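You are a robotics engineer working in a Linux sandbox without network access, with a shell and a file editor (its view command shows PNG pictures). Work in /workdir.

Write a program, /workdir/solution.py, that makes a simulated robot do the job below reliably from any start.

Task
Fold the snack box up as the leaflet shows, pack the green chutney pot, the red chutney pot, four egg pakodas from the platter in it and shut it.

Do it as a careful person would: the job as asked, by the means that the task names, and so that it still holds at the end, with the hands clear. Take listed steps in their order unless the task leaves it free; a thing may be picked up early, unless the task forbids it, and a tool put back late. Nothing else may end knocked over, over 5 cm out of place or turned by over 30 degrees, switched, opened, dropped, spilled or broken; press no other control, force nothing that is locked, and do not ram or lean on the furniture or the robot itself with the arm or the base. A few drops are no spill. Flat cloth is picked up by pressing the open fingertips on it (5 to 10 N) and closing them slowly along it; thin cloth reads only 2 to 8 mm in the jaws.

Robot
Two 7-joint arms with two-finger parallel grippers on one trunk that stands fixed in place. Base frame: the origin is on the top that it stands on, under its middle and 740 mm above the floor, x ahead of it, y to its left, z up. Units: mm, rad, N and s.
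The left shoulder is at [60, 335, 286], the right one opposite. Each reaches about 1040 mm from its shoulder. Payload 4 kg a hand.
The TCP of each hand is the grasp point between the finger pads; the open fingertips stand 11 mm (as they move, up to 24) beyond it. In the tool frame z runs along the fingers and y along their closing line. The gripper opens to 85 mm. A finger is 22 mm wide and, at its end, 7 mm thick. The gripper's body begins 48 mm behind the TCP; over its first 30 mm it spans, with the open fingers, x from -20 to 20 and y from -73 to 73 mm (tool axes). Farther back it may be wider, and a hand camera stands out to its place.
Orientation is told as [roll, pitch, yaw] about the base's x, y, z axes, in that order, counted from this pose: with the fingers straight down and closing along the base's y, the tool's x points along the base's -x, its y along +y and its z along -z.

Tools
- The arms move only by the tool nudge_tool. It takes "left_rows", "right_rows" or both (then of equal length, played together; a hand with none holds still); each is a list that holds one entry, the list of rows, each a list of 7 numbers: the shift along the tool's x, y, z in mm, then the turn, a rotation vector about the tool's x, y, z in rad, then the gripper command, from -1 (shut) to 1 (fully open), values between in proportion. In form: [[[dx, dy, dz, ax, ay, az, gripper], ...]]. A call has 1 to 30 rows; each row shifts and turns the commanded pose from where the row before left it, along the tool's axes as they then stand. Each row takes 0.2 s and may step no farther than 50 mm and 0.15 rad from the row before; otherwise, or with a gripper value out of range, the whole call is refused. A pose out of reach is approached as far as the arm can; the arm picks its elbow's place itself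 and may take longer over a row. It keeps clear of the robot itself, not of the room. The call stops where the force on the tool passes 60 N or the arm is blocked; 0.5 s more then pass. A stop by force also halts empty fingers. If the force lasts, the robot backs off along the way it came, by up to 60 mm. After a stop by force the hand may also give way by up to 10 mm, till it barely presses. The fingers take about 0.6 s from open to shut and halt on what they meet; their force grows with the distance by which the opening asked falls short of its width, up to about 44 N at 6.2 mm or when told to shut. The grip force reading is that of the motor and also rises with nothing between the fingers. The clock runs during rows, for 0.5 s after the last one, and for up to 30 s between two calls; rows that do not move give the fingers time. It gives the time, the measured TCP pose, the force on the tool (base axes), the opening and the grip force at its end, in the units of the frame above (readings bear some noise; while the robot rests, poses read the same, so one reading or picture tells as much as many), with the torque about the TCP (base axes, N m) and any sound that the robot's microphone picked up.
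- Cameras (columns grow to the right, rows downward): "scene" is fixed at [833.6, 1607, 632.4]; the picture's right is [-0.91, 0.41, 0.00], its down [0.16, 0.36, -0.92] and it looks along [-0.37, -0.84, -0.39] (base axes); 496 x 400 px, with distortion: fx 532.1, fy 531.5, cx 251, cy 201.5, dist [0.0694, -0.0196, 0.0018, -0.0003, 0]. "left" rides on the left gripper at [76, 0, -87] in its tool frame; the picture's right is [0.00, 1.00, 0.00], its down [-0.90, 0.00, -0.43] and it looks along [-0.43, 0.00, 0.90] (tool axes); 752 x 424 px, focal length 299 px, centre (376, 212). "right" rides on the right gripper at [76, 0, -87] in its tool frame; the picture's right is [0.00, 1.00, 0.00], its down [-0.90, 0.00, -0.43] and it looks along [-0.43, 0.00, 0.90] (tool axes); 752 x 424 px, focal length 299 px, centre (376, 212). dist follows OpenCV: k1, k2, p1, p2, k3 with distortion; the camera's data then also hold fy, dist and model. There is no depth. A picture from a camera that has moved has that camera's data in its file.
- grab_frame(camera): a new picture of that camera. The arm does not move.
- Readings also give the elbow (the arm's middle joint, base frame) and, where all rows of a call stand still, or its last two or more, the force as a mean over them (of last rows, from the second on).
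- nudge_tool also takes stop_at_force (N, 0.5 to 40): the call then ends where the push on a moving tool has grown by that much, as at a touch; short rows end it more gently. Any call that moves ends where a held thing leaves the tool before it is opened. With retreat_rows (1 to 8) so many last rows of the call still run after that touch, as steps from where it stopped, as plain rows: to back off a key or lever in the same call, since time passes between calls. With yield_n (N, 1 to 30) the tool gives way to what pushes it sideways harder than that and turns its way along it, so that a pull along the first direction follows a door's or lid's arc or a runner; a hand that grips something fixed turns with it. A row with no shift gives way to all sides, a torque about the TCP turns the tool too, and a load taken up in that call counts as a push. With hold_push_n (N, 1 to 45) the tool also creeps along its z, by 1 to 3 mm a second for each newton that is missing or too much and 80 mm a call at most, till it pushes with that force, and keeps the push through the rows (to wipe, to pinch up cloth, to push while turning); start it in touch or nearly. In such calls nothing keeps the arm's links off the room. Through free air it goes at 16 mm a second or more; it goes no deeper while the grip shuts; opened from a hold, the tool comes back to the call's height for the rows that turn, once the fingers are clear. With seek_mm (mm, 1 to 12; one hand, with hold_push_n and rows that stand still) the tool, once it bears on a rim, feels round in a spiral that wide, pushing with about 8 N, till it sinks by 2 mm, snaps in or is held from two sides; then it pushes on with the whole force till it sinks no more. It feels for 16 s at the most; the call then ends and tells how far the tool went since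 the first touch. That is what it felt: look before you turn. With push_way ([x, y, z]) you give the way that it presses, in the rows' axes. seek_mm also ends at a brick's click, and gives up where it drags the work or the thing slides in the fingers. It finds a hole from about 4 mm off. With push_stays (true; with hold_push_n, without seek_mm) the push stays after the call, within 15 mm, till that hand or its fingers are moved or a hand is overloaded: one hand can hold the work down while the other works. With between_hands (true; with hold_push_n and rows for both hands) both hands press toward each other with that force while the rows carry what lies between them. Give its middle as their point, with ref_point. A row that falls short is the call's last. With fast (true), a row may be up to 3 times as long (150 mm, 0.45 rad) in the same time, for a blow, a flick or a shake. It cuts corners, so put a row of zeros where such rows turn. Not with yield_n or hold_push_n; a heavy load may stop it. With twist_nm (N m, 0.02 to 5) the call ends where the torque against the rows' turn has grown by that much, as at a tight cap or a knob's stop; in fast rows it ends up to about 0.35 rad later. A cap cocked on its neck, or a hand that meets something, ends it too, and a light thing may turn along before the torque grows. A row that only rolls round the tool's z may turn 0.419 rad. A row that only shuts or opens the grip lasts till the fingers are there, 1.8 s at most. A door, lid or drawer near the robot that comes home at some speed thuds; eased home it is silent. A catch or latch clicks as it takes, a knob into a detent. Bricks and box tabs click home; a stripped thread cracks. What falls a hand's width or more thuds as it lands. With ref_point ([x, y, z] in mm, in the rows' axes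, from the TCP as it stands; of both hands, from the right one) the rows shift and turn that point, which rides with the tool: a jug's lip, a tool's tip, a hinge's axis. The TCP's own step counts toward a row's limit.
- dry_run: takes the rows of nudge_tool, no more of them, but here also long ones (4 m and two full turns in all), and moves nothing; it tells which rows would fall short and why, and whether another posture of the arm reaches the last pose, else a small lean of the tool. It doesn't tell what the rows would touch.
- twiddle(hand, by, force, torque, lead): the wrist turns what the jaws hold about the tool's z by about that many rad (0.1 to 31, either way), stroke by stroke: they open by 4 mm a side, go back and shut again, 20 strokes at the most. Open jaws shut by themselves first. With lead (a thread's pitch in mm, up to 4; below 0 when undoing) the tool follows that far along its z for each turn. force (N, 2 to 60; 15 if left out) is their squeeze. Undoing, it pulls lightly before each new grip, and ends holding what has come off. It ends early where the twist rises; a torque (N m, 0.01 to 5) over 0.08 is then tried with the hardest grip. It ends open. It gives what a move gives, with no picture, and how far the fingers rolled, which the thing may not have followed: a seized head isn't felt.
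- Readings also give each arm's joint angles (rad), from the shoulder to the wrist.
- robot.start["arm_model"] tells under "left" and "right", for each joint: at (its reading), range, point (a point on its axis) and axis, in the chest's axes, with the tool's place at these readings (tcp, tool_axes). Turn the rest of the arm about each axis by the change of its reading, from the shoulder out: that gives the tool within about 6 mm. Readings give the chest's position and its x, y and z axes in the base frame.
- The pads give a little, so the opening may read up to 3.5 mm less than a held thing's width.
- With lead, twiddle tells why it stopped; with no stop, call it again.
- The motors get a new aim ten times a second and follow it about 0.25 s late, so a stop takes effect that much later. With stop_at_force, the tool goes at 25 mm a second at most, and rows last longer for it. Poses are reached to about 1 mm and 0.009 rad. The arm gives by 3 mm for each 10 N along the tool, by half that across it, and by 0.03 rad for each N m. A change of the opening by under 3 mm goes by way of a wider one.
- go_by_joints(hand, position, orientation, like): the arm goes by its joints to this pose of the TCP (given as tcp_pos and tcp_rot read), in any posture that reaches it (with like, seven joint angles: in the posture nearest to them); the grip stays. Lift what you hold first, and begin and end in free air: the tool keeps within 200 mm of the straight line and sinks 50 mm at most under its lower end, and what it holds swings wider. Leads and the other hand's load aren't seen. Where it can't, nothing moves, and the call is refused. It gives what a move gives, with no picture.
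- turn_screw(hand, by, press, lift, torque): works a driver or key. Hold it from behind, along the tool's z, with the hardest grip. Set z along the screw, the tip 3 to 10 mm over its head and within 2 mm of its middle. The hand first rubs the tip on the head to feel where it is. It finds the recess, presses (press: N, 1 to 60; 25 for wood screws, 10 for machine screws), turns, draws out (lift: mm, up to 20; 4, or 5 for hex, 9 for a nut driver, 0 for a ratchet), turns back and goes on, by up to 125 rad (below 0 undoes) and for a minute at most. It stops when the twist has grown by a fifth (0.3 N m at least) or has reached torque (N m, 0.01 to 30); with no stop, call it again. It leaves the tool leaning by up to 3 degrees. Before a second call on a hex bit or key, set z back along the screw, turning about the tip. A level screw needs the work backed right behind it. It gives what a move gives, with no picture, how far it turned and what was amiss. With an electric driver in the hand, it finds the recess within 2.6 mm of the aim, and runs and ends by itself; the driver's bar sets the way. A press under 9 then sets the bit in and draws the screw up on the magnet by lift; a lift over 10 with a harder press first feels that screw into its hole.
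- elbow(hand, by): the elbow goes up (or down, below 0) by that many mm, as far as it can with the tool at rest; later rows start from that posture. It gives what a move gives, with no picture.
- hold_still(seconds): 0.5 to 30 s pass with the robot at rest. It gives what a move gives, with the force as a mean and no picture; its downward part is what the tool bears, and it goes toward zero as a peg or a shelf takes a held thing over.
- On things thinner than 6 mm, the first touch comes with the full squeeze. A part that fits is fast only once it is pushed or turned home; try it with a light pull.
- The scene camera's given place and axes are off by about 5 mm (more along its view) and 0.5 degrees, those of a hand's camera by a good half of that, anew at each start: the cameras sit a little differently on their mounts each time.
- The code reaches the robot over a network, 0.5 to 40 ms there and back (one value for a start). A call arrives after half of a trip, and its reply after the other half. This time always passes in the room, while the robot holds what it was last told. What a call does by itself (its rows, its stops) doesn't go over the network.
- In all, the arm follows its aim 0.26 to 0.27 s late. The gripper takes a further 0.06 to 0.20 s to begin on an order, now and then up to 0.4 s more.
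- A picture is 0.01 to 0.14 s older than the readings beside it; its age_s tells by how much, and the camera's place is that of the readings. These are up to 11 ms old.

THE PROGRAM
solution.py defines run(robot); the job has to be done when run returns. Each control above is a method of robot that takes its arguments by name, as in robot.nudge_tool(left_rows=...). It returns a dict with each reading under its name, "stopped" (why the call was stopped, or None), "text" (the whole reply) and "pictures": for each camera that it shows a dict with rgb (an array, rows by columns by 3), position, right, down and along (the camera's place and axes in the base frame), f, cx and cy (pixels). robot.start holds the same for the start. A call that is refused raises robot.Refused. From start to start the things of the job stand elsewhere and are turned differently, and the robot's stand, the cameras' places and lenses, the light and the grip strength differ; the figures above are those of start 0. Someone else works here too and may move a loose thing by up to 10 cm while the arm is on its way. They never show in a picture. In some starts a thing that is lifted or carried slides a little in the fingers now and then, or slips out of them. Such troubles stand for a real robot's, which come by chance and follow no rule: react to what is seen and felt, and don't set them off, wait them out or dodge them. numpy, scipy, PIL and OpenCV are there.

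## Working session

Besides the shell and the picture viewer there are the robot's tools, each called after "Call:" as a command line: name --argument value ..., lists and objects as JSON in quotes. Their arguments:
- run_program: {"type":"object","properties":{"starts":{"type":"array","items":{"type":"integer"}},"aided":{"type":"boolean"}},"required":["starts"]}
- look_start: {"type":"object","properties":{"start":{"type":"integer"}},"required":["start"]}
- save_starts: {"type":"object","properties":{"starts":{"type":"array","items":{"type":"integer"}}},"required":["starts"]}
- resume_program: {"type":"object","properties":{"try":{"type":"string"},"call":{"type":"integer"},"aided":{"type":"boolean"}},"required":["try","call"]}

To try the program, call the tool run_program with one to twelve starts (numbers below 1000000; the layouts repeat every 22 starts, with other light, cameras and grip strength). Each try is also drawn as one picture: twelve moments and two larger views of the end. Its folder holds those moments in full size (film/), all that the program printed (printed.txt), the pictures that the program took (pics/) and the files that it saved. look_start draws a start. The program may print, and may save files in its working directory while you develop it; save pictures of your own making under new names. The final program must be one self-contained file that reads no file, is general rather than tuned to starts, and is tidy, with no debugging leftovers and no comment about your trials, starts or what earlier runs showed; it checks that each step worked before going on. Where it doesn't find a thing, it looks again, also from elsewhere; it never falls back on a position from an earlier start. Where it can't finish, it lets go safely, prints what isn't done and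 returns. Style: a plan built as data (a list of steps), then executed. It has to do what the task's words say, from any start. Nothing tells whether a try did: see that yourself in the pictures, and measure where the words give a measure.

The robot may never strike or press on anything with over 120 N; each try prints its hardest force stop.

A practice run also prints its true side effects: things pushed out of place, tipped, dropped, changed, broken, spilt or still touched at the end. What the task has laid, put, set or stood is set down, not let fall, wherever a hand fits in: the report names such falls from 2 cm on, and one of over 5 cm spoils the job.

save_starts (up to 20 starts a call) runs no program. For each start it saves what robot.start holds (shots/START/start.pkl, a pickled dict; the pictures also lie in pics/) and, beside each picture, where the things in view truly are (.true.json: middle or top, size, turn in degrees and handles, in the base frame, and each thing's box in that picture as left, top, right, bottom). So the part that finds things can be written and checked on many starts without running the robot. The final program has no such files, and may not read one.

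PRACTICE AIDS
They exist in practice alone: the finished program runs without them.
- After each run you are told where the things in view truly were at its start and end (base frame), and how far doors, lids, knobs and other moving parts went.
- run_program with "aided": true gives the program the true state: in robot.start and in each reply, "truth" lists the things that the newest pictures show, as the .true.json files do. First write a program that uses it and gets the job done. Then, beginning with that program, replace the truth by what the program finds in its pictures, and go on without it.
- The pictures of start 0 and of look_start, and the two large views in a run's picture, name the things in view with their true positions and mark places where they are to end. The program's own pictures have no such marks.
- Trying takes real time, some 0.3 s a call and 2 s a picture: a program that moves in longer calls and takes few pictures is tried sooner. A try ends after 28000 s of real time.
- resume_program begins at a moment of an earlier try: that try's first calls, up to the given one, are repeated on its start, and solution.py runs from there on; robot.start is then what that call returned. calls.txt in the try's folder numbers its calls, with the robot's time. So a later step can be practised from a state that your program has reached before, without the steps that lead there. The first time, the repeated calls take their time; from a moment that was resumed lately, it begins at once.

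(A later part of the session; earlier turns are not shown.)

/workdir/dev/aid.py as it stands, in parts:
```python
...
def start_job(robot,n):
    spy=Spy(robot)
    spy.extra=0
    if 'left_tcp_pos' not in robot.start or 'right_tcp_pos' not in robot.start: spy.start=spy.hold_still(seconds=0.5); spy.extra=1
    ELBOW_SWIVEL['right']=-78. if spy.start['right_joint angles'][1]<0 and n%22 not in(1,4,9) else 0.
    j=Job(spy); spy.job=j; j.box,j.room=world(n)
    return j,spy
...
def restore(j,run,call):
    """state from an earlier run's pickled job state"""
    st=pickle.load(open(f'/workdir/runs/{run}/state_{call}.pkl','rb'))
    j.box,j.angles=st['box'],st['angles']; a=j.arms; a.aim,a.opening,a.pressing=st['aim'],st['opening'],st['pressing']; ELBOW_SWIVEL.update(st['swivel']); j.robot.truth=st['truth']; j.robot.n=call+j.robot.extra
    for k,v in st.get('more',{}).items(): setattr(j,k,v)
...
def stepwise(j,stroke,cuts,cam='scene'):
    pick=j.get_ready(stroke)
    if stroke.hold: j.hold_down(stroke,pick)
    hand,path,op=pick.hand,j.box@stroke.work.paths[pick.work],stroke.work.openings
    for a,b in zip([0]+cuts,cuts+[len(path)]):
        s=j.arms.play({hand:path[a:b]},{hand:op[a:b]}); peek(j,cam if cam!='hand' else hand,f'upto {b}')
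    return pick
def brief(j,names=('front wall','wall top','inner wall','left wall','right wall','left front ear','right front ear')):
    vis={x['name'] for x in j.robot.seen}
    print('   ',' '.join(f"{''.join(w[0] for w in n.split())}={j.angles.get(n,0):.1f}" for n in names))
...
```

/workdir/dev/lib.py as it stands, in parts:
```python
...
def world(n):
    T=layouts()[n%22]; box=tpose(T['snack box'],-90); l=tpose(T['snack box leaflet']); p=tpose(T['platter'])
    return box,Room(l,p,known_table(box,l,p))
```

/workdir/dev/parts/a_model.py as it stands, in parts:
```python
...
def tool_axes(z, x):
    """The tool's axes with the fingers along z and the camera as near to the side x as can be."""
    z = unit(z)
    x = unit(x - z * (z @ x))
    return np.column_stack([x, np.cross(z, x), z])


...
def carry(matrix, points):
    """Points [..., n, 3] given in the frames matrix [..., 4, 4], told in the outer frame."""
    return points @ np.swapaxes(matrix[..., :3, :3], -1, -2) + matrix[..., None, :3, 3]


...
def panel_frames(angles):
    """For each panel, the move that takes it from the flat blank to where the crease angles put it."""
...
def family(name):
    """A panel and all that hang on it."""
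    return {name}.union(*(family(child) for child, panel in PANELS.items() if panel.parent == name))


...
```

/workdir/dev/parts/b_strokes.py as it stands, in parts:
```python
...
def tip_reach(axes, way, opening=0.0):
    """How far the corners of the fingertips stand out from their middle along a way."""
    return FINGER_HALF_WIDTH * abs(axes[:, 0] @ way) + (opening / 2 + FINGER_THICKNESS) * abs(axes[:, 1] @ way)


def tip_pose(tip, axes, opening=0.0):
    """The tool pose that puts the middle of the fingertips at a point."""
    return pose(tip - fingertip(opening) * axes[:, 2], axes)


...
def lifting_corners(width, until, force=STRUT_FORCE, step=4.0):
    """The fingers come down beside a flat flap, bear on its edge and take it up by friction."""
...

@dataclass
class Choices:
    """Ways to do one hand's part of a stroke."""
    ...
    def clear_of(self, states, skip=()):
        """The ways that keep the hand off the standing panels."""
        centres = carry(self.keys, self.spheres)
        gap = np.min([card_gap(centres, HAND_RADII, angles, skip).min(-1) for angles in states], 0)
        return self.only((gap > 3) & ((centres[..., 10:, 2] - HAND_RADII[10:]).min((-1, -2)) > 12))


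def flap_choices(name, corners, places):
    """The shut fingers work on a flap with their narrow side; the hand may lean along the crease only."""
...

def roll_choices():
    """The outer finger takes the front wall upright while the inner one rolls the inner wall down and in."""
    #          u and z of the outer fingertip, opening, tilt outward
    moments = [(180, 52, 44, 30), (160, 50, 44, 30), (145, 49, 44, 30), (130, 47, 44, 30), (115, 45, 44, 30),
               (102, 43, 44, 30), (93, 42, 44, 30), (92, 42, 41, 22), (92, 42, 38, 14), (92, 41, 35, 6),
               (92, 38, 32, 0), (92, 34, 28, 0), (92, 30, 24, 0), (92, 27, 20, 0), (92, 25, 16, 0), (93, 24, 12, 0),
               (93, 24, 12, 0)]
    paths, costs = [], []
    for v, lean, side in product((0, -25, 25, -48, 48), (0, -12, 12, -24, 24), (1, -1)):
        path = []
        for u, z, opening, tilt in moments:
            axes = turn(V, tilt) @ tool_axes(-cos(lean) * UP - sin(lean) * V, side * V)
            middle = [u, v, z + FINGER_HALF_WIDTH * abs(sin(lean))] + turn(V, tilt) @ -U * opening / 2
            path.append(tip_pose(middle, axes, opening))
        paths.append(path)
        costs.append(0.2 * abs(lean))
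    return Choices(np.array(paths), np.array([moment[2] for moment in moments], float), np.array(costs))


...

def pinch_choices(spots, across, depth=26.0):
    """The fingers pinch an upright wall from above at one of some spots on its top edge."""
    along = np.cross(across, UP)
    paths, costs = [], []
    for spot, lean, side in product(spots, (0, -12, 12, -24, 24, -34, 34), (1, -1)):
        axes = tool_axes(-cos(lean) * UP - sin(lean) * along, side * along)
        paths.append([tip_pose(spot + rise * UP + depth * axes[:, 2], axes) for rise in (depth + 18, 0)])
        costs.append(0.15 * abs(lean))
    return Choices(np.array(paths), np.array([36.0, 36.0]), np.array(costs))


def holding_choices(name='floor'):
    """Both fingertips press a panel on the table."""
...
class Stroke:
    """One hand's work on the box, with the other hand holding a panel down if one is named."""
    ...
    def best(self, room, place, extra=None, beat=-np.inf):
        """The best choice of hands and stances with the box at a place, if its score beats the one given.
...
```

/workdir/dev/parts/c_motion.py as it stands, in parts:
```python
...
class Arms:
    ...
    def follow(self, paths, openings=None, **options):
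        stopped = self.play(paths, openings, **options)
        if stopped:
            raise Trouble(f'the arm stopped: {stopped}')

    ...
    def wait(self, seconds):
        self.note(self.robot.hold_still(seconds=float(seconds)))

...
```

```bash
cd /workdir; cat dev/parts/e_job.py; cat dev/aid.py; cat dev/lib.py
```

```text
# ---------------------------------------------------------------- the job

def hovering(tool, opening):
    """The pose straight above, with the fingertips over the walls."""
    tip = tool[2, 3] + fingertip(opening) * tool[2, 2] - tip_reach(tool[:3, :3], UP, opening)
    return shifted(tool, max(0, HOVER - tip) * UP)


def flap_stroke(name, corners, states, held, force, places, **more):
    work = flap_choices(name, corners, places).clear_of(states, family(name))
    return Stroke(work, holding_choices(held).clear_of(states), force, np.cross(PANELS[name].out, UP), **more)


def fold_stroke(name, angles, until, held, places, dwell=0.0):
    states = [angles, {**angles, name: 90}, {**angles, name: min(until, 150)}]
    corners = folding_corners(PANELS[name].width, angles.get(name, 0), until)
    return flap_stroke(name, corners, states, held, 38, places, peak=-5, dwell=dwell)


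def nudge_stroke(name, angles):
    """Presses a standing side wall home."""
    corners = [(22, 64), (22, 38), (8, 38), (-5, 38), (-5, 38), (16, 38), (18, 64)]
    return flap_stroke(name, corners, [angles], 'floor', 25, (-54, -27, 0, 27, 54))


def ear_stroke(name, angles, until, dwell=8.0):
    states = [angles, {**angles, name: 90}]
    work = ear_choices(name, angles, until, 84 if 'front' in name else 90).clear_of(states, {name, PANELS[name].parent})
    return Stroke(work, holding_choices().clear_of(states), 20, peak=-6, dwell=dwell)


def front_wall_stroke(angles):
    """Takes the front wall up by the fold at its top, coming from outside the standing inner wall."""
    outside = carry(panel_frames(angles)['inner wall'], PANELS['inner wall'].outline)[:, 0].max() - 91.4 + 14
    corners = [(outside, 40), (outside, 4), (68, 1), *lifting_corners(59.5, 48, 14)[3:]]
    corners += [(59.5 * cos(angle) - 4, height * 41) for angle, height in ((58, 0.82), (68, 0.86), (79, 0.93))]
    corners += [face_corner(40, angle) for angle in (90, 96, 102, 102, 102, 85, 65, 45, 25)] + [(58, 40), (62, HOVER)]
    return flap_stroke('front wall', corners, [angles, {**angles, 'front wall': 90}], 'floor', 35, (-50, -25, 0, 25, 50))


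def seat_stroke(angles):
    """The fork that has rolled the inner wall in, with the other hand on top of the wall."""
    work = roll_choices().clear_of([angles], family('front wall'))
    return Stroke(work, seating_choices(), 32, rest=-1)


class Job:
    def __init__(self, robot):
        self.robot, self.arms = robot, Arms(robot)
        self.rng = np.random.default_rng(0)
        self.room = self.box = None
        self.angles = {}

    def travel(self, goals, openings=None):
        arms = self.arms
        arms.settle()
        starts = {hand: arms.tool(hand) for hand in HANDS}
        openings = {**arms.opening, **(openings or {})}
        widest = {hand: max(openings[hand], arms.opening[hand]) for hand in HANDS}
        route = plan_route(self.room, self.box, self.angles, starts, goals, widest, self.rng)
        arms.follow(route, openings, stride=75, swing=0.3, fast=True)

    def let_go(self):
        """Lifts a hand that holds the box down."""
        arms = self.arms
        for hand, seat in list(arms.pressing.items()):
            del arms.pressing[hand]
            goal = shifted(hovering(seat, arms.opening[hand]), 8 * UP)
            for path in ([shifted(seat, 14 * UP), goal], [goal]):
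                arms.settle()
                if arms.tool(hand)[2, 3] < goal[2, 3] - 8:
                    arms.follow({hand: path})

    def effort(self, hand, tools):
        """What it costs to get to some poses; a hand that presses there already is best left."""
        seat = self.arms.pressing.get(hand, self.arms.tool(hand))
        stays = abs(tools - seat)[:, :3].max(1) @ [40, 40, 40, 1] < 6
        return np.where(stays, -3, 1.5 * travel_time(hand, seat, tools))

    def choose(self, stroke):
        pick = stroke.best(self.room, self.box, self.effort)
        if pick is None or pick.room < -6:
            raise Trouble('the hands have no room there')
        return pick

    def get_ready(self, stroke):
        """Picks hands and stances for a stroke and takes the hands there."""
        pick = self.choose(stroke)
        worker, holder = pick.hand, other(pick.hand)
        openings = {worker: stroke.work.openings[0]}
        goals = {worker: hovering(self.box @ stroke.work.paths[pick.work, 0], openings[worker])}
        if stroke.hold:
            seat = self.box @ stroke.hold.paths[pick.hold, 0]
            if holder not in self.arms.pressing or self.effort(holder, seat[None])[0] >= 0:
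                openings[holder] = stroke.hold.openings[0]
                goals[holder] = hovering(seat, openings[holder])
        if holder in goals or not stroke.hold:
            self.let_go()
        self.travel(goals, openings)
        return pick

    def hold_down(self, stroke, pick):
        arms, holder = self.arms, other(pick.hand)
        if holder not in arms.pressing:
            arms.settle()
            seat = self.box @ stroke.hold.paths[pick.hold, 0]
            arms.follow({holder: [shifted(seat, rise * UP) for rise in (12, 4, -2)]})
            arms.pressing[holder] = seat
        if abs(arms.force(holder)[2] - stroke.force) > 0.15 * stroke.force:
            arms.press(holder, stroke.force)
        if arms.force(holder)[2] < 0.6 * stroke.force:
            raise Trouble('the holding hand finds nothing to press on')

    def perform(self, stroke):
        pick = self.get_ready(stroke)
        self.hold_down(stroke, pick)
        hand, path, openings = pick.hand, self.box @ stroke.work.paths[pick.work], stroke.work.openings
        self.arms.follow({hand: path[:stroke.peak]}, {hand: openings[:stroke.peak]})
        if stroke.peak:
            if not openings.any():
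                self.push_home(hand)
            if stroke.dwell:
                self.arms.wait(stroke.dwell)
            self.arms.follow({hand: path[stroke.peak:]}, {hand: openings[stroke.peak:]})
        return pick

    def push_home(self, hand):
        """Makes up for the arm's give, till the fingertip stands where it was sent."""
        arms, tip = self.arms, fingertip(0) * UP[None]
        wanted = carry(arms.aim[hand], tip)[0]
        for _ in range(3):
            missing = wanted - carry(arms.tool(hand), tip)[0]
            if np.linalg.norm(missing) < 1.8 or np.linalg.norm(arms.force(hand)) > 28:
                break
            arms.follow({hand: [shifted(arms.aim[hand], 1.3 * missing)]})

    def roll_front(self):
        """Rolls the inner wall over the ears and presses its tabs into their slots."""
        arms, seat = self.arms, seat_stroke(self.angles)
        pick = self.choose(seat)
        fork, presser = pick.hand, other(pick.hand)
        states = [self.angles, {**self.angles, 'front wall': 90}]
        self.perform(Stroke(seat.work.only([pick.work]), holding_choices().clear_of(states), 25, hands=[fork]))
        self.angles.update({'front wall': 90, 'wall top': 60, 'inner wall': 118})
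        self.let_go()
        self.travel({presser: hovering(self.box @ seat.hold.paths[pick.hold, 0], 0)}, {presser: 0})
        self.hold_down(seat, pick)
        return fork, presser
exec(open('/workdir/dev/lib.py').read())
T0=time.time()
class Spy:
    """logs calls"""
    def __init__(s,robot): s.r=robot; s.start=robot.start; s.Refused=robot.Refused; s.job=None; s.n=0; s.quiet=False; s.truth={}; s.np=0
    def __getattr__(s,k):
        f=getattr(s.r,k)
        def g(**kw):
            r=f(**kw); s.n+=1
            if k=='grab_frame':
                s.np+=1; p=r['pictures'][kw['camera']]
                cv2.imwrite(f"p{s.np:02d}_{kw['camera']}.png",p['rgb'][:,:,::-1]); pickle.dump({**p,'truth':r.get('truth'),'reading':{a:b for a,b in r.items() if a not in('pictures','truth')}},open(f"p{s.np:02d}_{kw['camera']}.pkl",'wb'))
                t=r.get('truth') or []; s.seen=t['things'] if isinstance(t,dict) else t
                for x in s.seen: s.truth[x['name']]=x
            elif k!='dry_run':
                pickle.dump({a:b for a,b in r.items() if a!='pictures'},open('log.pkl','ab'))
                odd=[l[:140] for l in r['text'].split('\n') if l and not l.startswith(('left_','right_','clock','chest','left joints','right joints','stopped'))]
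                if not s.quiet or odd or r['stopped']:
                    o=f"#{s.n} t{r['clock']:.0f}"
                    B=s.job.box if s.job is not None and s.job.box is not None else np.eye(4)
                    for h in HANDS:
                        if h+'_rows' in kw or kw.get('hand')==h or k=='hold_still' or (s.job and h in s.job.arms.pressing):
                            R=Rotation.from_euler('xyz',r[h+'_tcp_rot']).as_matrix()@DOWN_POSE
                            tp=carry(np.linalg.inv(B),(np.array(r[h+'_tcp_pos'])+R[:,2]*fingertip(r[h+'_opening']))[None])[0]
                            F=B[:3,:3].T@r[h+'_ft_force']
                            o+=f" | {h[0].upper()} {tp[0]:.0f},{tp[1]:.0f},{tp[2]:.0f} F{F[0]:.0f},{F[1]:.0f},{F[2]:.0f} w{r[h+'_opening']:.0f} de{np.linalg.norm(arm_spheres(h,posture_for(h,pose(r[h+'_tcp_pos'],R))[0])[2]-r[h+'_elbow']):.0f}"
                    print(o,(r['stopped'] or '')[:100],*odd)
            return r
        return g
def truth_box(spy):
    """box pose from hinge pivots and axes"""
    b=spy.truth['snack box']; M=tpose(b,-90); A=[np.zeros(2)]; Bp=[b['centre'][:2]]
    ang=truth_angles(spy); F=panel_frames(ang)
    for x in spy.seen:
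        n=x['name'][10:].replace('side','wall').replace('lid wing','wing').replace('lid front flap','lid flap')
        if n in('left wall','right wall','front wall','back wall','lid','lid flap','inner wall') and 'pivot' in x:
            A.append(carry(F[n],PANELS[n].hinge[None])[0,:2]); Bp.append(x['pivot'][:2])
    A=np.array(A); Bp=np.array(Bp,float)
    if len(A)>2 and np.abs(carry(M,np.c_[A,0*A[:,0]])[:,:2]-Bp).max()<8:
        a=A-A.mean(0); c=Bp-Bp.mean(0); h=np.degrees(np.arctan2((a[:,0]*c[:,1]-a[:,1]*c[:,0]).sum(),(a*c).sum()))
        t=Bp.mean(0)-turn(UP,h)[:2,:2]@A.mean(0); M=flat_pose(*t,h)
    return M
def truth_angles(spy):
    return {k[10:].replace('side','wall').replace('lid wing','wing').replace('lid front flap','lid flap'):x['now'] for k,x in spy.truth.items() if 'now' in x}
def start_job(robot,n):
    spy=Spy(robot)
    spy.extra=0
    if 'left_tcp_pos' not in robot.start or 'right_tcp_pos' not in robot.start: spy.start=spy.hold_still(seconds=0.5); spy.extra=1
    ELBOW_SWIVEL['right']=-78. if spy.start['right_joint angles'][1]<0 and n%22 not in(1,4,9) else 0.
    j=Job(spy); spy.job=j; j.box,j.room=world(n)
    return j,spy
def peek(j,cam,tag=''):
    spy=j.robot; spy.grab_frame(camera=cam); old=j.box
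    if any(x['name']=='snack box' for x in spy.seen): j.box=truth_box(spy)
    d=np.linalg.inv(old)@j.box; a=truth_angles(spy); ch={k:round(v) for k,v in a.items() if abs(v-j.angles.get(k,0))>1.5}
    j.angles.update(a)
    keep(j)
    if getattr(spy,"mute",0): return
    print(f'>> {tag} #{spy.n} moved {d[0,3]:.1f},{d[1,3]:.1f},{heading_of(d):.1f} tilt',spy.truth.get('snack box',{}).get('tilt'),ch,f'[{time.time()-T0:.0f}s]')
def home(j):
    for h in HANDS:
        t=j.arms.tool(h); p=t[:3,3].copy(); d=p-SHOULDER[h]; az=np.degrees(np.arctan2(d[1],d[0]))
        if h=='right':
            j.arms.follow({h:[shifted(t,[-40,40,330-p[2]])]}); az=75; p=SHOULDER[h]+500*level(az); p[2]=330
        j.arms.raise_elbow(h,pose(p,tool_axes(-UP,level(az))))

def restore(j,run,call):
    """state from an earlier run's pickled job state"""
    st=pickle.load(open(f'/workdir/runs/{run}/state_{call}.pkl','rb'))
    j.box,j.angles=st['box'],st['angles']; a=j.arms; a.aim,a.opening,a.pressing=st['aim'],st['opening'],st['pressing']; ELBOW_SWIVEL.update(st['swivel']); j.robot.truth=st['truth']; j.robot.n=call+j.robot.extra
    for k,v in st.get('more',{}).items(): setattr(j,k,v)
def keep(j):
    a=j.arms; pickle.dump(dict(box=j.box,angles=j.angles,aim=a.aim,opening=a.opening,pressing=a.pressing,swivel=dict(ELBOW_SWIVEL),truth=j.robot.truth),open(f'state_{j.robot.n}.pkl','wb'))
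def stepwise(j,stroke,cuts,cam='scene'):
    pick=j.get_ready(stroke)
    if stroke.hold: j.hold_down(stroke,pick)
    hand,path,op=pick.hand,j.box@stroke.work.paths[pick.work],stroke.work.openings
    for a,b in zip([0]+cuts,cuts+[len(path)]):
        s=j.arms.play({hand:path[a:b]},{hand:op[a:b]}); peek(j,cam if cam!='hand' else hand,f'upto {b}')
    return pick
def brief(j,names=('front wall','wall top','inner wall','left wall','right wall','left front ear','right front ear')):
    vis={x['name'] for x in j.robot.seen}
    print('   ',' '.join(f"{''.join(w[0] for w in n.split())}={j.angles.get(n,0):.1f}" for n in names))
def free_stance(j,hand,point,stances,opening=0):
    a=j.arms; best=None
    for ax in stances:
        T=j.box@tip_pose(np.array(point,float)+tip_reach(ax,UP)*UP,ax,opening)
        f,b=j.room.freedom(hand,T,hand_spheres(opening)); f2,b2=j.room.freedom(other(hand),a.tool(other(hand)),hand_spheres(a.width(other(hand))))
        g=min(f,sphere_gap(b,BODY_RADII,b2,BODY_RADII),15)-travel_time(hand,a.tool(hand),T)
        if best is None or g>best[0]: best=(g,T)
    return best[1]
import glob,pickle,json,time,sys,os
_src=''.join(open(f).read() for f in sorted(glob.glob('/workdir/dev/parts/*.py')))
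open('/tmp/built_%d.py'%os.getuid(),'w').write(_src)
exec(compile(_src,'/tmp/built_%d.py'%os.getuid(),'exec'))
np.set_printoptions(precision=1,suppress=True,linewidth=200)
def truths(n):
    T={}
    for f in glob.glob(f'/workdir/shots/{n}/pics/*.true.json'):
        for x in json.load(open(f))['things']: T[x['name']]=x
    return T
def tpose(x,dy=0): return flat_pose(*x['centre'][:2],x['yaw']+dy)
def layouts():
    out={}
    for f in glob.glob('/workdir/shots/*/pics/*.true.json'):
        for x in json.load(open(f))['things']: out.setdefault(int(f.split('/')[3])%22,{})[x['name']]=x
    out[1].setdefault('snack box leaflet',{'centre':[-190,200,0],'yaw':93}); out[13].setdefault('snack box leaflet',{'centre':[460,130,0],'yaw':-130})
    return out
def known_table(box,leaflet,platter):
    c=np.array([[1,1,0],[1,-1,0],[-1,1,0],[-1,-1,0]])
    a=np.array([level(d) for d in range(0,360,45)])*45
    pts=np.vstack([carry(box,c*[150,90,0]),carry(leaflet,c*LEAFLET),carry(platter,c*PLATTER),a,a+SHOULDER['left'],a+SHOULDER['right']])
    return ConvexHull(pts[:,:2]).equations
def world(n):
    T=layouts()[n%22]; box=tpose(T['snack box'],-90); l=tpose(T['snack box leaflet']); p=tpose(T['platter'])
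    return box,Room(l,p,known_table(box,l,p))
```

View /workdir/start0/pics/000_scene.png

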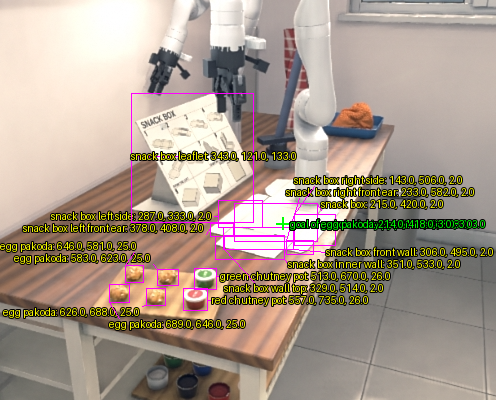

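```bash
cd /workdir; ls runs/033_start8 runs/033_start8/film | head -70; cat runs/033_start8/printed.txt | cut -c1-220 | tail -30; ls pics | head; python -c "
import json;d=json.load(open('shots/8/pics/000_scene.true.json'));
for x in d['things']: print(x)" | cut -c1-330
```

```text
runs/033_start8:
calls.txt
film
film.png
log.pkl
p01_scene.pkl
p01_scene.png
p02_scene.pkl
p02_scene.png
p03_scene.pkl
p03_scene.png
p04_scene.pkl
p04_scene.png
p05_scene.pkl
p05_scene.png
p06_scene.pkl
p06_scene.png
pics
printed.txt
solution.py
state_130.pkl
state_132.pkl
state_134.pkl
state_137.pkl
state_139.pkl
state_143.pkl

runs/033_start8/film:
00_248s.png
01_255s.png
02_269s.png
03_269s.png
04_272s.png
05_273s.png
06_275s.png
07_278s.png
08_284s.png
09_284s.png
10_287s.png
11_287s.png
#118 t256 | R -25,-48,9 F-0,-0,1 w50 de10 stopped in row 3 (right hand): the held thing left the tool; the commanded pose is now the measured 
#119 t257 | R -28,-48,80 F-1,1,-0 w50 de12 
#120 t258 | L 160,1,87 F0,1,1 w44 de97 | R -26,-25,77 F-1,0,-1 w50 de36 
#121 t259 | R -28,-24,8 F1,-1,3 w50 de37 
#122 t261 | R -27,-24,8 F-2,3,24 w51 de38 
#123 t265 | L 86,-1,26 F2,-1,0 w12 de78 | R -27,-24,8 F-2,2,26 w51 de36 stopped in row 17 (left hand): the held thing left the tool; the commanded pose is now the measured 
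#124 t266 | L 86,-1,25 F-1,-1,5 w12 de80 | R -27,-24,8 F-2,3,25 w51 de36 
#125 t267 | R -27,-27,11 F2,-1,1 w50 de38 stopped in row 3 (right hand): the held thing left the tool; the commanded pose is now the measured 
#126 t268 | R -27,-26,83 F-0,-0,-0 w50 de38 
#127 t269 | R 86,-69,78 F-0,0,1 w0 de32 
#128 t270 | R 87,-66,66 F0,-0,3 w0 de35 
#129 t272 | R 87,-67,64 F-3,4,26 w0 de38 
    fw=89.6 wt=69.8 iw=106.0 lw=91.6 rw=91.6 lfe=89.6 rfe=89.6
#131 t273 | L 88,0,25 F3,-1,-0 w10 de82 | R 87,-65,64 F-6,4,31 w0 de39 
    fw=90.0 wt=69.6 iw=110.5 lw=91.6 rw=91.6 lfe=89.6 rfe=89.6
#133 t275 | R 87,-66,65 F-2,-0,2 w0 de41 stopped in row 5 (right hand): the arm was blocked; the commanded pose is now the measured one stops so far: 1
    fw=90.0 wt=69.1 iw=110.9 lw=91.6 rw=91.6 lfe=89.6 rfe=89.6
#135 t276 | L 88,-0,25 F-2,0,-0 w13 de83 | R 88,-66,65 F1,0,2 w0 de41  stops so far: 1
#136 t278 | L 88,-0,25 F-0,-0,-0 w13 de82 | R 88,-66,65 F1,-0,4 w0 de41  stops so far: 1
    fw=89.6 wt=61.0 iw=110.8 lw=91.6 rw=91.6 lfe=89.6 rfe=89.6
#138 t284 | L 87,0,25 F2,1,0 w9 de80 | R 87,-66,65 F-1,-1,4 w0 de40  stops so far: 1
    fw=90.4 wt=61.1 iw=118.5 lw=91.6 rw=91.6 lfe=90.0 rfe=90.0
#140 t284 | R 86,-67,84 F1,-0,-1 w0 de32  stops so far: 1
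#141 t286 | L 87,0,26 F-0,-0,1 w30 de79  stops so far: 1
#142 t287 | L 87,0,26 F-2,-0,1 w30 de79 | R 86,-67,84 F-1,0,0 w0 de32  stops so far: 1
    fw=88.0 wt=47.9 iw=106.8 lw=91.6 rw=91.6 lfe=89.6 rfe=89.6
{'name': 'snack box', 'centre': [266.0, 394.0, 2.0], 'size': [173.0, 183.0, 3.0], 'yaw': 112.0, 'tilt': 0, 'foot_top_z': [0.0, 3.0], 'box': [226, 197, 350, 263]}
{'name': 'green chutney pot', 'centre': [663.0, 569.0, 26.0], 'size': [46.0, 46.0, 27.0], 'yaw': -129.0, 'tilt': 0, 'foot_top_z': [12.0, 39.0], 'box': [90, 314, 124, 348]}
{'name': 'snack box inside', 'top': [264.0, 394.0, 3.0], 'size': [146.0, 146.0], 'yaw': 112.0}
{'name': 'red chutney pot', 'centre': [614.0, 508.0, 26.0], 'size': [46.0, 46.0, 27.0], 'yaw': -129.0, 'tilt': 0, 'foot_top_z': [12.0, 39.0], 'box': [115, 282, 146, 312]}
{'name': 'egg pakoda', 'centre': [490.0, 610.0, 25.0], 'size': [42.0, 38.0, 26.0], 'yaw': 121.0, 'tilt': 0, 'foot_top_z': [12.0, 38.0], 'box': [218, 304, 244, 327]}
{'name': 'egg pakoda', 'centre': [598.0, 622.0, 25.0], 'size': [42.0, 38.0, 26.0], 'yaw': -169.0, 'tilt': 0, 'foot_top_z': [12.0, 38.0], 'box': [147, 330, 179, 357]}
{'name': 'egg pakoda', 'centre': [540.0, 670.0, 25.0], 'size': [42.0, 38.0, 26.0], 'yaw': 51.0, 'tilt': 0, 'foot_top_z': [12.0, 38.0], 'box': [200, 339, 229, 365]}
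{'name': 'egg pakoda', 'centre': [549.0, 562.0, 25.0], 'size': [42.0, 38.0, 26.0], 'yaw': -99.0, 'tilt': 0, 'foot_top_z': [12.0, 38.0], 'box': [170, 296, 196, 320]}
{'name': 'snack box right front ear', 'centre': [334.0, 542.0, 2.0], 'handles': [[356.0, 547.0, 2.0]], 'moves': 'turns', 'axis': [0.37, -0.93, 0.0], 'pivot': [306.0, 532.0, 2.0], 'now': -0.0, 'shut_open': [90.0, 0.0], 'box': [275, 262, 318, 286]}
{'name': 'platter', 'centre': [578.0, 588.0, 6.0], 'size': [165.0, 250.0, 12.0], 'yaw': -129.0, 'tilt': 0, 'foot_top_z': [0.0, 12.0], 'box': [63, 284, 264, 393]}
{'name': 'snack box inner wall', 'centre': [431.0, 459.0, 2.0], 'handles': [[448.0, 466.0, 2.0]], 'moves': 'turns', 'axis': [0.37, -0.93, 0.0], 'pivot': [406.0, 450.0, 2.0], 'now': -0.0, 'shut_open': [90.0, 0.0], 'box': [185, 240, 271, 289]}
{'name': 'snack box wall top', 'centre': [403.0, 449.0, 2.0], 'moves': 'turns', 'axis': [0.37, -0.93, 0.0], 'pivot': [400.0, 447.0, 2.0], 'now': -0.0, 'shut_open': [90.0, 0.0], 'box': [205, 240, 273, 277]}
{'name': 'snack box front wall', 'centre': [376.0, 438.0, 2.0], 'moves': 'turns', 'axis': [0.37, -0.93, 0.0], 'pivot': [351.0, 428.0, 2.0], 'now': -0.0, 'shut_open': [90.0, 0.0], 'box': [205, 228, 294, 276]}
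{'name': 'snack box right side', 'centre': [224.0, 499.0, 2.0], 'moves': 'turns', 'axis': [0.93, 0.37, 0.0], 'pivot': [234.0, 475.0, 2.0], 'now': 0.0, 'shut_open': [90.0, 0.0], 'box': [295, 224, 372, 274]}
{'name': 'snack box left front ear', 'centre': [416.0, 332.0, 2.0], 'handles': [[434.0, 350.0, 2.0]], 'moves': 'turns', 'axis': [0.37, -0.93, 0.0], 'pivot': [389.0, 321.0, 2.0], 'now': -0.0, 'shut_open': [90.0, 0.0], 'box': [190, 219, 225, 240]}
{'name': 'snack box leaflet', 'centre': [442.0, 99.0, 133.0], 'size': [420.0, 193.0, 265.0], 'yaw': -145.0, 'tilt': 0, 'foot_top_z': [0.0, 265.0], 'box': [49, 48, 239, 239]}
```

View /workdir/runs/033_start8/film.png

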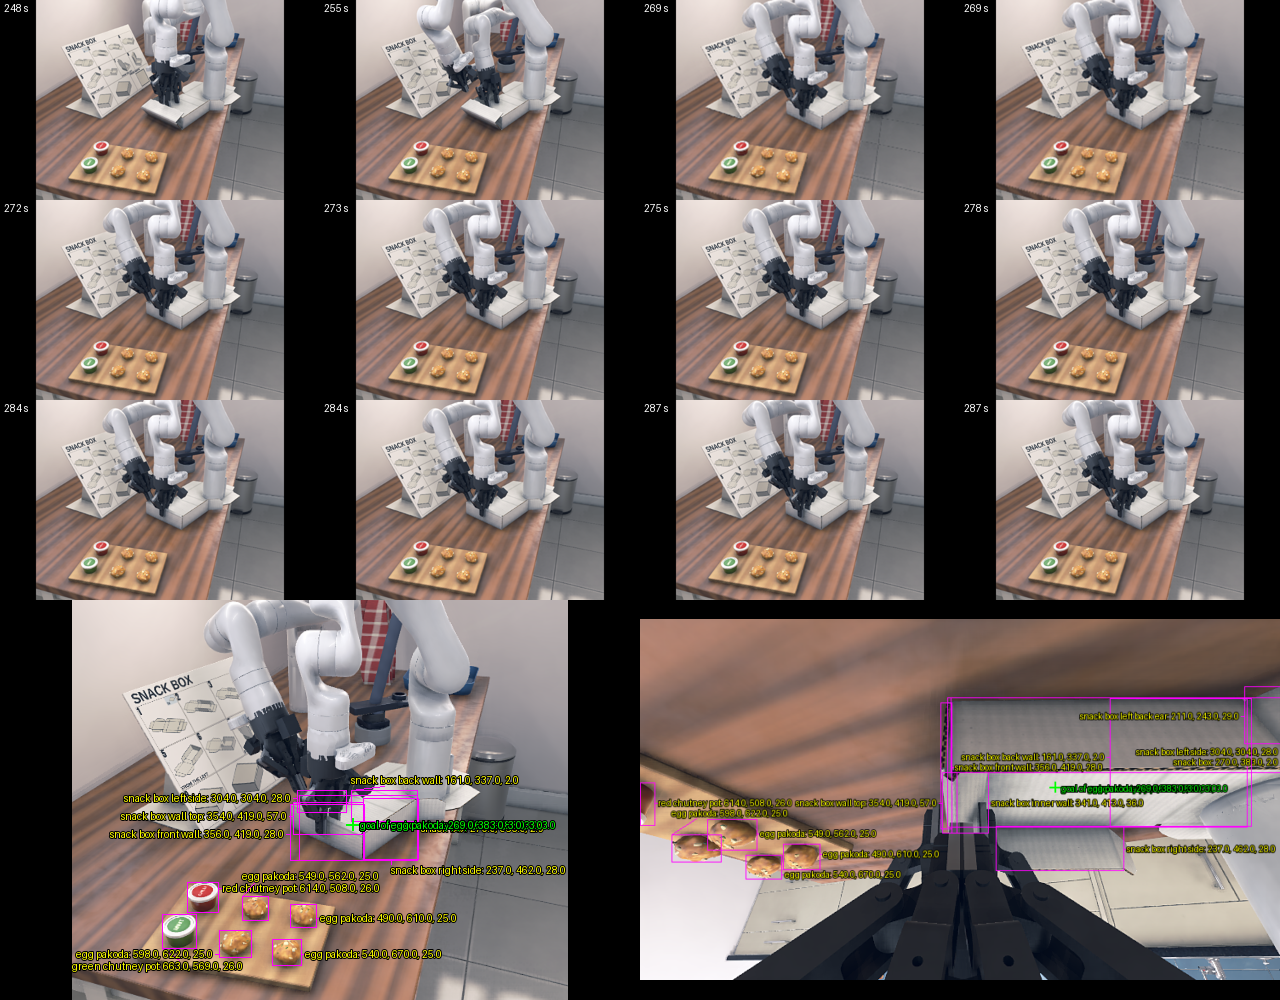

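View /workdir/dev/leaf0.png

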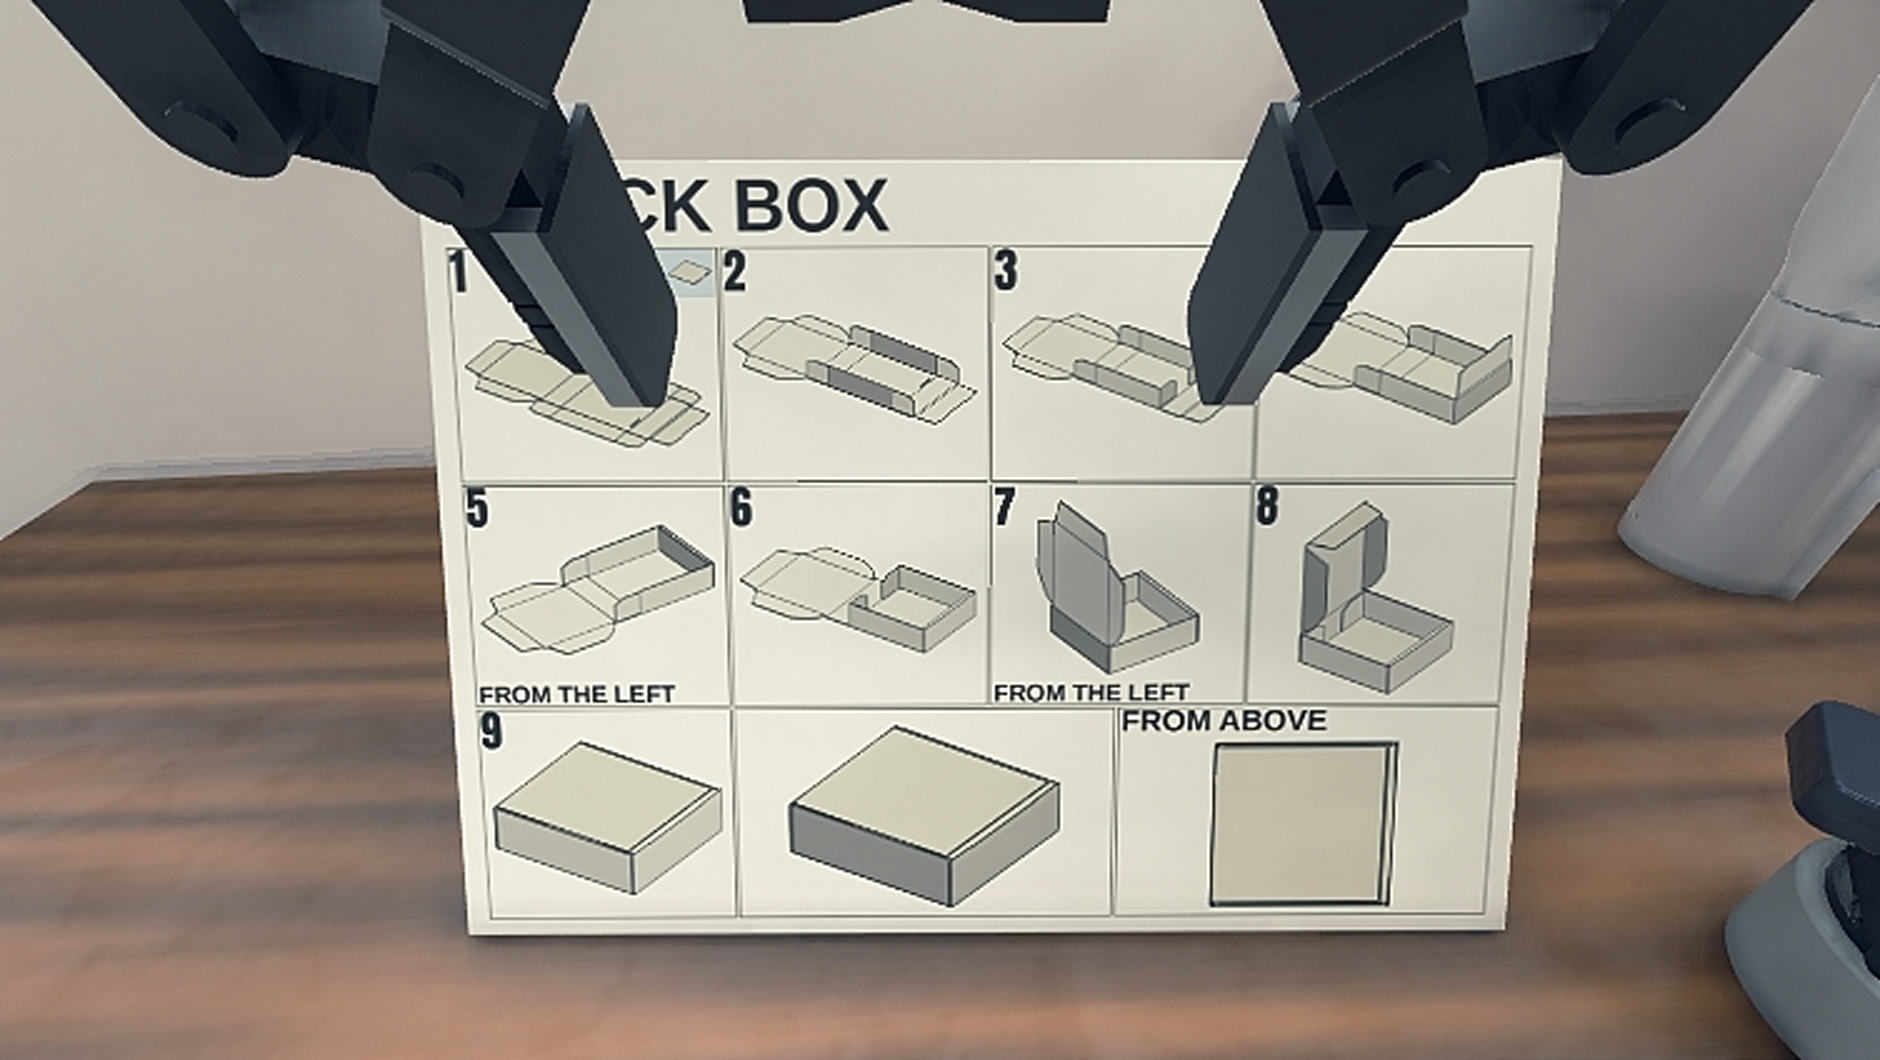

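```bash
cd /workdir; cat > dev/angles.py <<'EOF'
import glob,pickle,sys
for run in sys.argv[1:]:
    print(run)
    for f in sorted(glob.glob(f'/workdir/runs/{run}*/p[0-9]*.pkl')):
        d=pickle.load(open(f,'rb')); t=d['truth']; t=t['things'] if isinstance(t,dict) else t
        if not t: continue
        a={x['name'][10:]:x['now'] for x in t if 'now' in x}
        r=d['reading']
        print(' ',f.split('/')[-1][:9],f"t{r.get('clock',0):.0f}",' '.join(f"{''.join(w[0] for w in k.split())}={a[k]:.0f}" for k in ('front wall','wall top','inner wall','left side','right side','left front ear','right front ear') if k in a))
EOF
python dev/angles.py 026 027 028 029 030 031 032 | cut -c1-120
```

```text
026
  p01_right t0 fw=1 wt=0 iw=1 ls=97 rs=96 lfe=-2 rfe=-45
  p02_left. t0 fw=0 wt=0 iw=1 ls=95 rs=97 lfe=-1 rfe=3
027
  p01_left. t0 fw=0 wt=-0 iw=-0 ls=89 rs=97 lfe=77
  p02_left. t0 fw=0 wt=-0 ls=89 rs=89 lfe=77 rfe=81
  p03_left. t0 fw=0 wt=2 iw=81 ls=89 rs=89 lfe=81
  p04_scene t0 fw=43 wt=2 iw=82 ls=86 rs=86 lfe=82 rfe=84
  p05_scene t0 fw=88 wt=3 iw=85 ls=85 rs=86 lfe=89 rfe=89
  p06_scene t0 fw=90 wt=5 iw=112 ls=85 rs=86 lfe=90 rfe=90
  p07_scene t0 fw=90 wt=8 iw=127 ls=85 lfe=90 rfe=90
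  p08_scene t0 fw=90 wt=22 iw=127 ls=86 lfe=90 rfe=90
  p09_scene t0 fw=90 wt=40 iw=125 ls=87 lfe=90 rfe=90
  p10_scene t0 fw=91 wt=56 iw=123 ls=88 lfe=90 rfe=90
  p11_left. t0 fw=91 wt=56 iw=123 ls=88 lfe=90 rfe=90
028
  p01_scene t0 fw=90 wt=58 iw=121 ls=88 lfe=90 rfe=90
  p02_scene t0 fw=90 wt=59 iw=121 ls=88 lfe=90 rfe=90
  p03_scene t0 fw=90 wt=60 iw=120 ls=88 lfe=90 rfe=90
  p04_scene t0 fw=90 wt=60 iw=119 ls=88 lfe=90 rfe=90
  p05_left. t0 fw=52 wt=30 iw=83 ls=88 lfe=86 rfe=86
029
  p01_scene t0 fw=90 wt=54 iw=121 ls=88 rs=88 rfe=90
  p02_scene t0 fw=90 wt=54 iw=121 ls=88 rs=88 rfe=90
  p03_scene t0 fw=90 wt=55 iw=120 ls=88 rs=88 rfe=90
  p04_scene t0 fw=90 wt=56 iw=120 ls=88 rs=88 rfe=90
  p05_scene t0 fw=90 wt=56 iw=120 ls=88 rs=88 rfe=90
  p06_left. t0 fw=82 wt=32 iw=95 ls=88 rs=88 rfe=89
030
  p01_scene t0 fw=51 wt=30 iw=82 ls=88 rs=92 rfe=89
  p02_scene t0 fw=51 wt=30 iw=82 ls=88 rs=92 rfe=89
  p03_scene t0 fw=85 wt=30 iw=82 ls=88 rs=92 rfe=90
  p04_scene t0 fw=89 wt=34 iw=87 ls=88 rs=92 rfe=90
  p05_scene t0 fw=89 wt=38 iw=102 ls=88 rs=92 rfe=90
  p06_scene t0 fw=89 wt=41 iw=116 ls=88 rs=92 rfe=90
  p07_scene t0 fw=90 wt=50 iw=122 ls=88 rs=92 rfe=90
  p08_scene t0 fw=91 wt=56 iw=123 ls=88 rs=92 rfe=90
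  p09_scene t0 fw=90 wt=61 iw=117 ls=88 rs=92 rfe=90
  p10_scene t0 fw=90 wt=69 iw=109 ls=88 rs=92 rfe=90
  p11_scene t0 fw=90 wt=70 iw=109 ls=88 rs=92 rfe=90
  p12_scene t0 fw=90 wt=71 iw=109 ls=88 rs=91 rfe=90
031
  p01_scene t0 wt=30 iw=82 ls=88 rs=92 lfe=86 rfe=89
  p02_scene t0 fw=51 wt=30 iw=82 ls=92 rs=92 lfe=89
  p03_scene t0 fw=90 wt=38 iw=103 ls=92 lfe=90 rfe=90
  p04_scene t0 fw=91 wt=46 iw=126 ls=92 lfe=90 rfe=90
  p05_scene t0 fw=91 wt=54 iw=124 ls=92 lfe=90 rfe=90
  p06_scene t0 fw=90 wt=51 iw=123 ls=92 rs=92 lfe=90 rfe=90
  p07_scene t0 fw=90 wt=56 iw=120 ls=92 rs=92 lfe=90 rfe=90
  p08_scene t0 fw=90 wt=59 iw=121 ls=92 rs=92 lfe=90 rfe=90
  p09_scene t0 fw=90 wt=60 iw=120 ls=90 rs=92 lfe=90 rfe=90
032
  p01_scene t0 fw=91 wt=57 iw=122 ls=92 rs=92 lfe=90 rfe=90
  p02_scene t0 fw=90 wt=58 iw=122 ls=92 rs=92 lfe=90 rfe=90
  p03_scene t0 fw=90 wt=58 iw=121 ls=92 rs=92 lfe=90 rfe=90
  p04_scene t0 fw=90 wt=59 iw=121 ls=92 rs=92 lfe=90 rfe=90
  p05_scene t0 fw=90 wt=49 iw=124 ls=92 rs=92 lfe=90 rfe=90
  p06_scene t0 fw=91 wt=56 iw=123 ls=92 rs=92 lfe=90 rfe=90
  p07_scene t0 fw=90 wt=48 iw=116 ls=92 rs=92 lfe=90 rfe=90
```

```bash
cd /workdir; python - <<'EOF'
import re
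p='dev/parts/b_strokes.py'; s=open(p).read()
a=s.index('def roll_choices'); b=s.index('def pinch_choices')
s=s[:a]+'''def roll_choices():
    """The inner finger takes the front wall upright and rolls the inner wall down over the ears; the outer one
    backs the front wall."""
    #          u and z of the inner fingertip, opening
    moments = [(150, 72, 40), (130, 72, 40), (110, 73, 40), (90, 73, 40), (74, 70, 40), (64, 64, 40), (60, 56, 40),
               (58, 48, 40), (57, 42, 40), (58, 37, 35), (61, 32, 31), (65, 28, 27), (70, 25, 22), (75, 23, 17),
               (81, 22, 11), (87, 22, 0), (87, 22, 0), (87, 22, 0)]
    paths, costs = [], []
    for v, lean, side in product((0, -25, 25, -48, 48), (0, -12, 12, -24, 24), (1, -1)):
        axes = tool_axes(-cos(lean) * UP - sin(lean) * V, side * V)
        paths.append([tip_pose([u + opening / 2, v, z + tip_reach(axes, UP)], axes, opening)
                      for u, z, opening in moments])
        costs.append(0.2 * abs(lean) + 0.03 * abs(v))
    return Choices(np.array(paths), np.array([moment[2] for moment in moments], float), np.array(costs))


'''+s[b:]
s=s.replace('''@dataclass
class Choices:''','''def front_corners():
    """Lifts the inner wall a little, then leads the whole front flap up by it and starts the crease at its top.
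    The inner wall's own crease must stay the fresher of the two, or the tabs end too high to lock."""
    panel = PANELS['inner wall']
    corners = lifting_corners(panel.width, 44) + [(22, 31)]
    for wall, top in [(wall, 8) for wall in range(7, 92, 12)] + [(91, 22), (91, 36), (91, 50), (91, 62)]:
        frame = panel_frames({'front wall': wall, 'wall top': top, 'inner wall': 50})['inner wall']
        face, edge = carry(frame, panel.hinge * U + np.outer([38 + top / 12, panel.width], U)) - panel.hinge * U
        corners.append((max(face[0], edge[0]) - 4 * sin(wall + top + 50), max(face[2], 53 * (top > 8))))
    return corners + [(u - panel.hinge[0], z) for u, z in ((58, 70), (85, 80), (115, 82), (140, 85), (145, 110))]


@dataclass
class Choices:''')
open(p,'w').write(s)
p='dev/parts/e_job.py'; s=open(p).read()
a=s.index('def front_wall_stroke'); b=s.index('class Job')
s=s[:a]+'''def front_stroke(angles):
    states = [angles, {**angles, 'inner wall': 50}, {**angles, 'front wall': 90, 'inner wall': 50}]
    work = flap_choices('inner wall', front_corners(), (-20, 0, 20)).clear_of(states, family('front wall'))
    return Stroke(work, holding_choices().clear_of(states), 35, V, peak=-5, dwell=3)


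def roll_stroke(angles):
    states = [angles, {**angles, 'front wall': 90, 'wall top': 45, 'inner wall': 45}]
    return Stroke(roll_choices().clear_of([angles], family('front wall')), holding_choices().clear_of(states), 25)


'''+s[b:]
a=s.index('    def roll_front')
s=s[:a].rstrip()+'\n'
open(p,'w').write(s)
EOF
python - <<'EOF'
exec(open('/workdir/dev/lib.py').read())
for i,c in enumerate(front_corners()): print(i,round(c[0]+151.3),round(c[1]),end=' | ')
print(np.cross(U,UP))
box,room=world(8)
ang={'left wall':89,'right wall':89,'left front ear':80,'right front ear':80}
s=front_stroke(ang); print(s.best(room,box))
s=roll_stroke({**ang,'front wall':48,'wall top':28,'inner wall':27}); print(s.best(room,box))
EOF
```

```text
0 208 30 | 1 208 10 | 2 208 -1 | 3 203 -2 | 4 196 -4 | 5 190 -3 | 6 190 0 | 7 190 3 | 8 190 6 | 9 189 9 | 10 188 12 | 11 187 15 | 12 186 18 | 13 185 21 | 14 183 24 | 15 181 26 | 16 179 29 | 17 173 31 | 18 170 44 | 19 157 59 | 20 141 72 | 21 125 81 | 22 108 87 | 23 90 90 | 24 72 88 | 25 55 83 | 26 49 74 | 27 45 64 | 28 44 53 | 29 46 53 | 30 58 70 | 31 85 80 | 32 115 82 | 33 140 85 | 34 145 110 | [ 0. -1.  0.]
Pick(score=np.float64(18.4), room=np.float64(22.0), hand='left', work=np.int64(0), hold=np.int64(58))
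Pick(score=np.float64(2.3033319595678456), room=np.float64(6.503331959567845), hand='left', work=np.int64(0), hold=np.int64(98))
```

```bash
cd /workdir; sed -i 's/35, V, peak=-5, dwell=3/35, -V, peak=-5, dwell=3/' dev/parts/e_job.py; cat > solution.py <<'EOF'
exec(open('/workdir/dev/aid.py').read())
def run(robot):
    j,spy=start_job(robot,8); restore(j,'027_start8',67); a=j.arms; spy.mute=1; spy.quiet=1
    pk=peek
    def peek2(j,cam,tag=''):
        pk(j,cam); print(spy.n,tag,end=''); brief(j)
    globals()['peek']=peek2
    stepwise(j,front_stroke(j.angles),[18,21,26,30])
    stepwise(j,roll_stroke(j.angles),[5,9,13])
    h='left'; a.follow({h:[a.aim[h]]*3},{h:30}); a.wait(1); peek2(j,'scene','opened')
EOF
```

```text
(no output)
```

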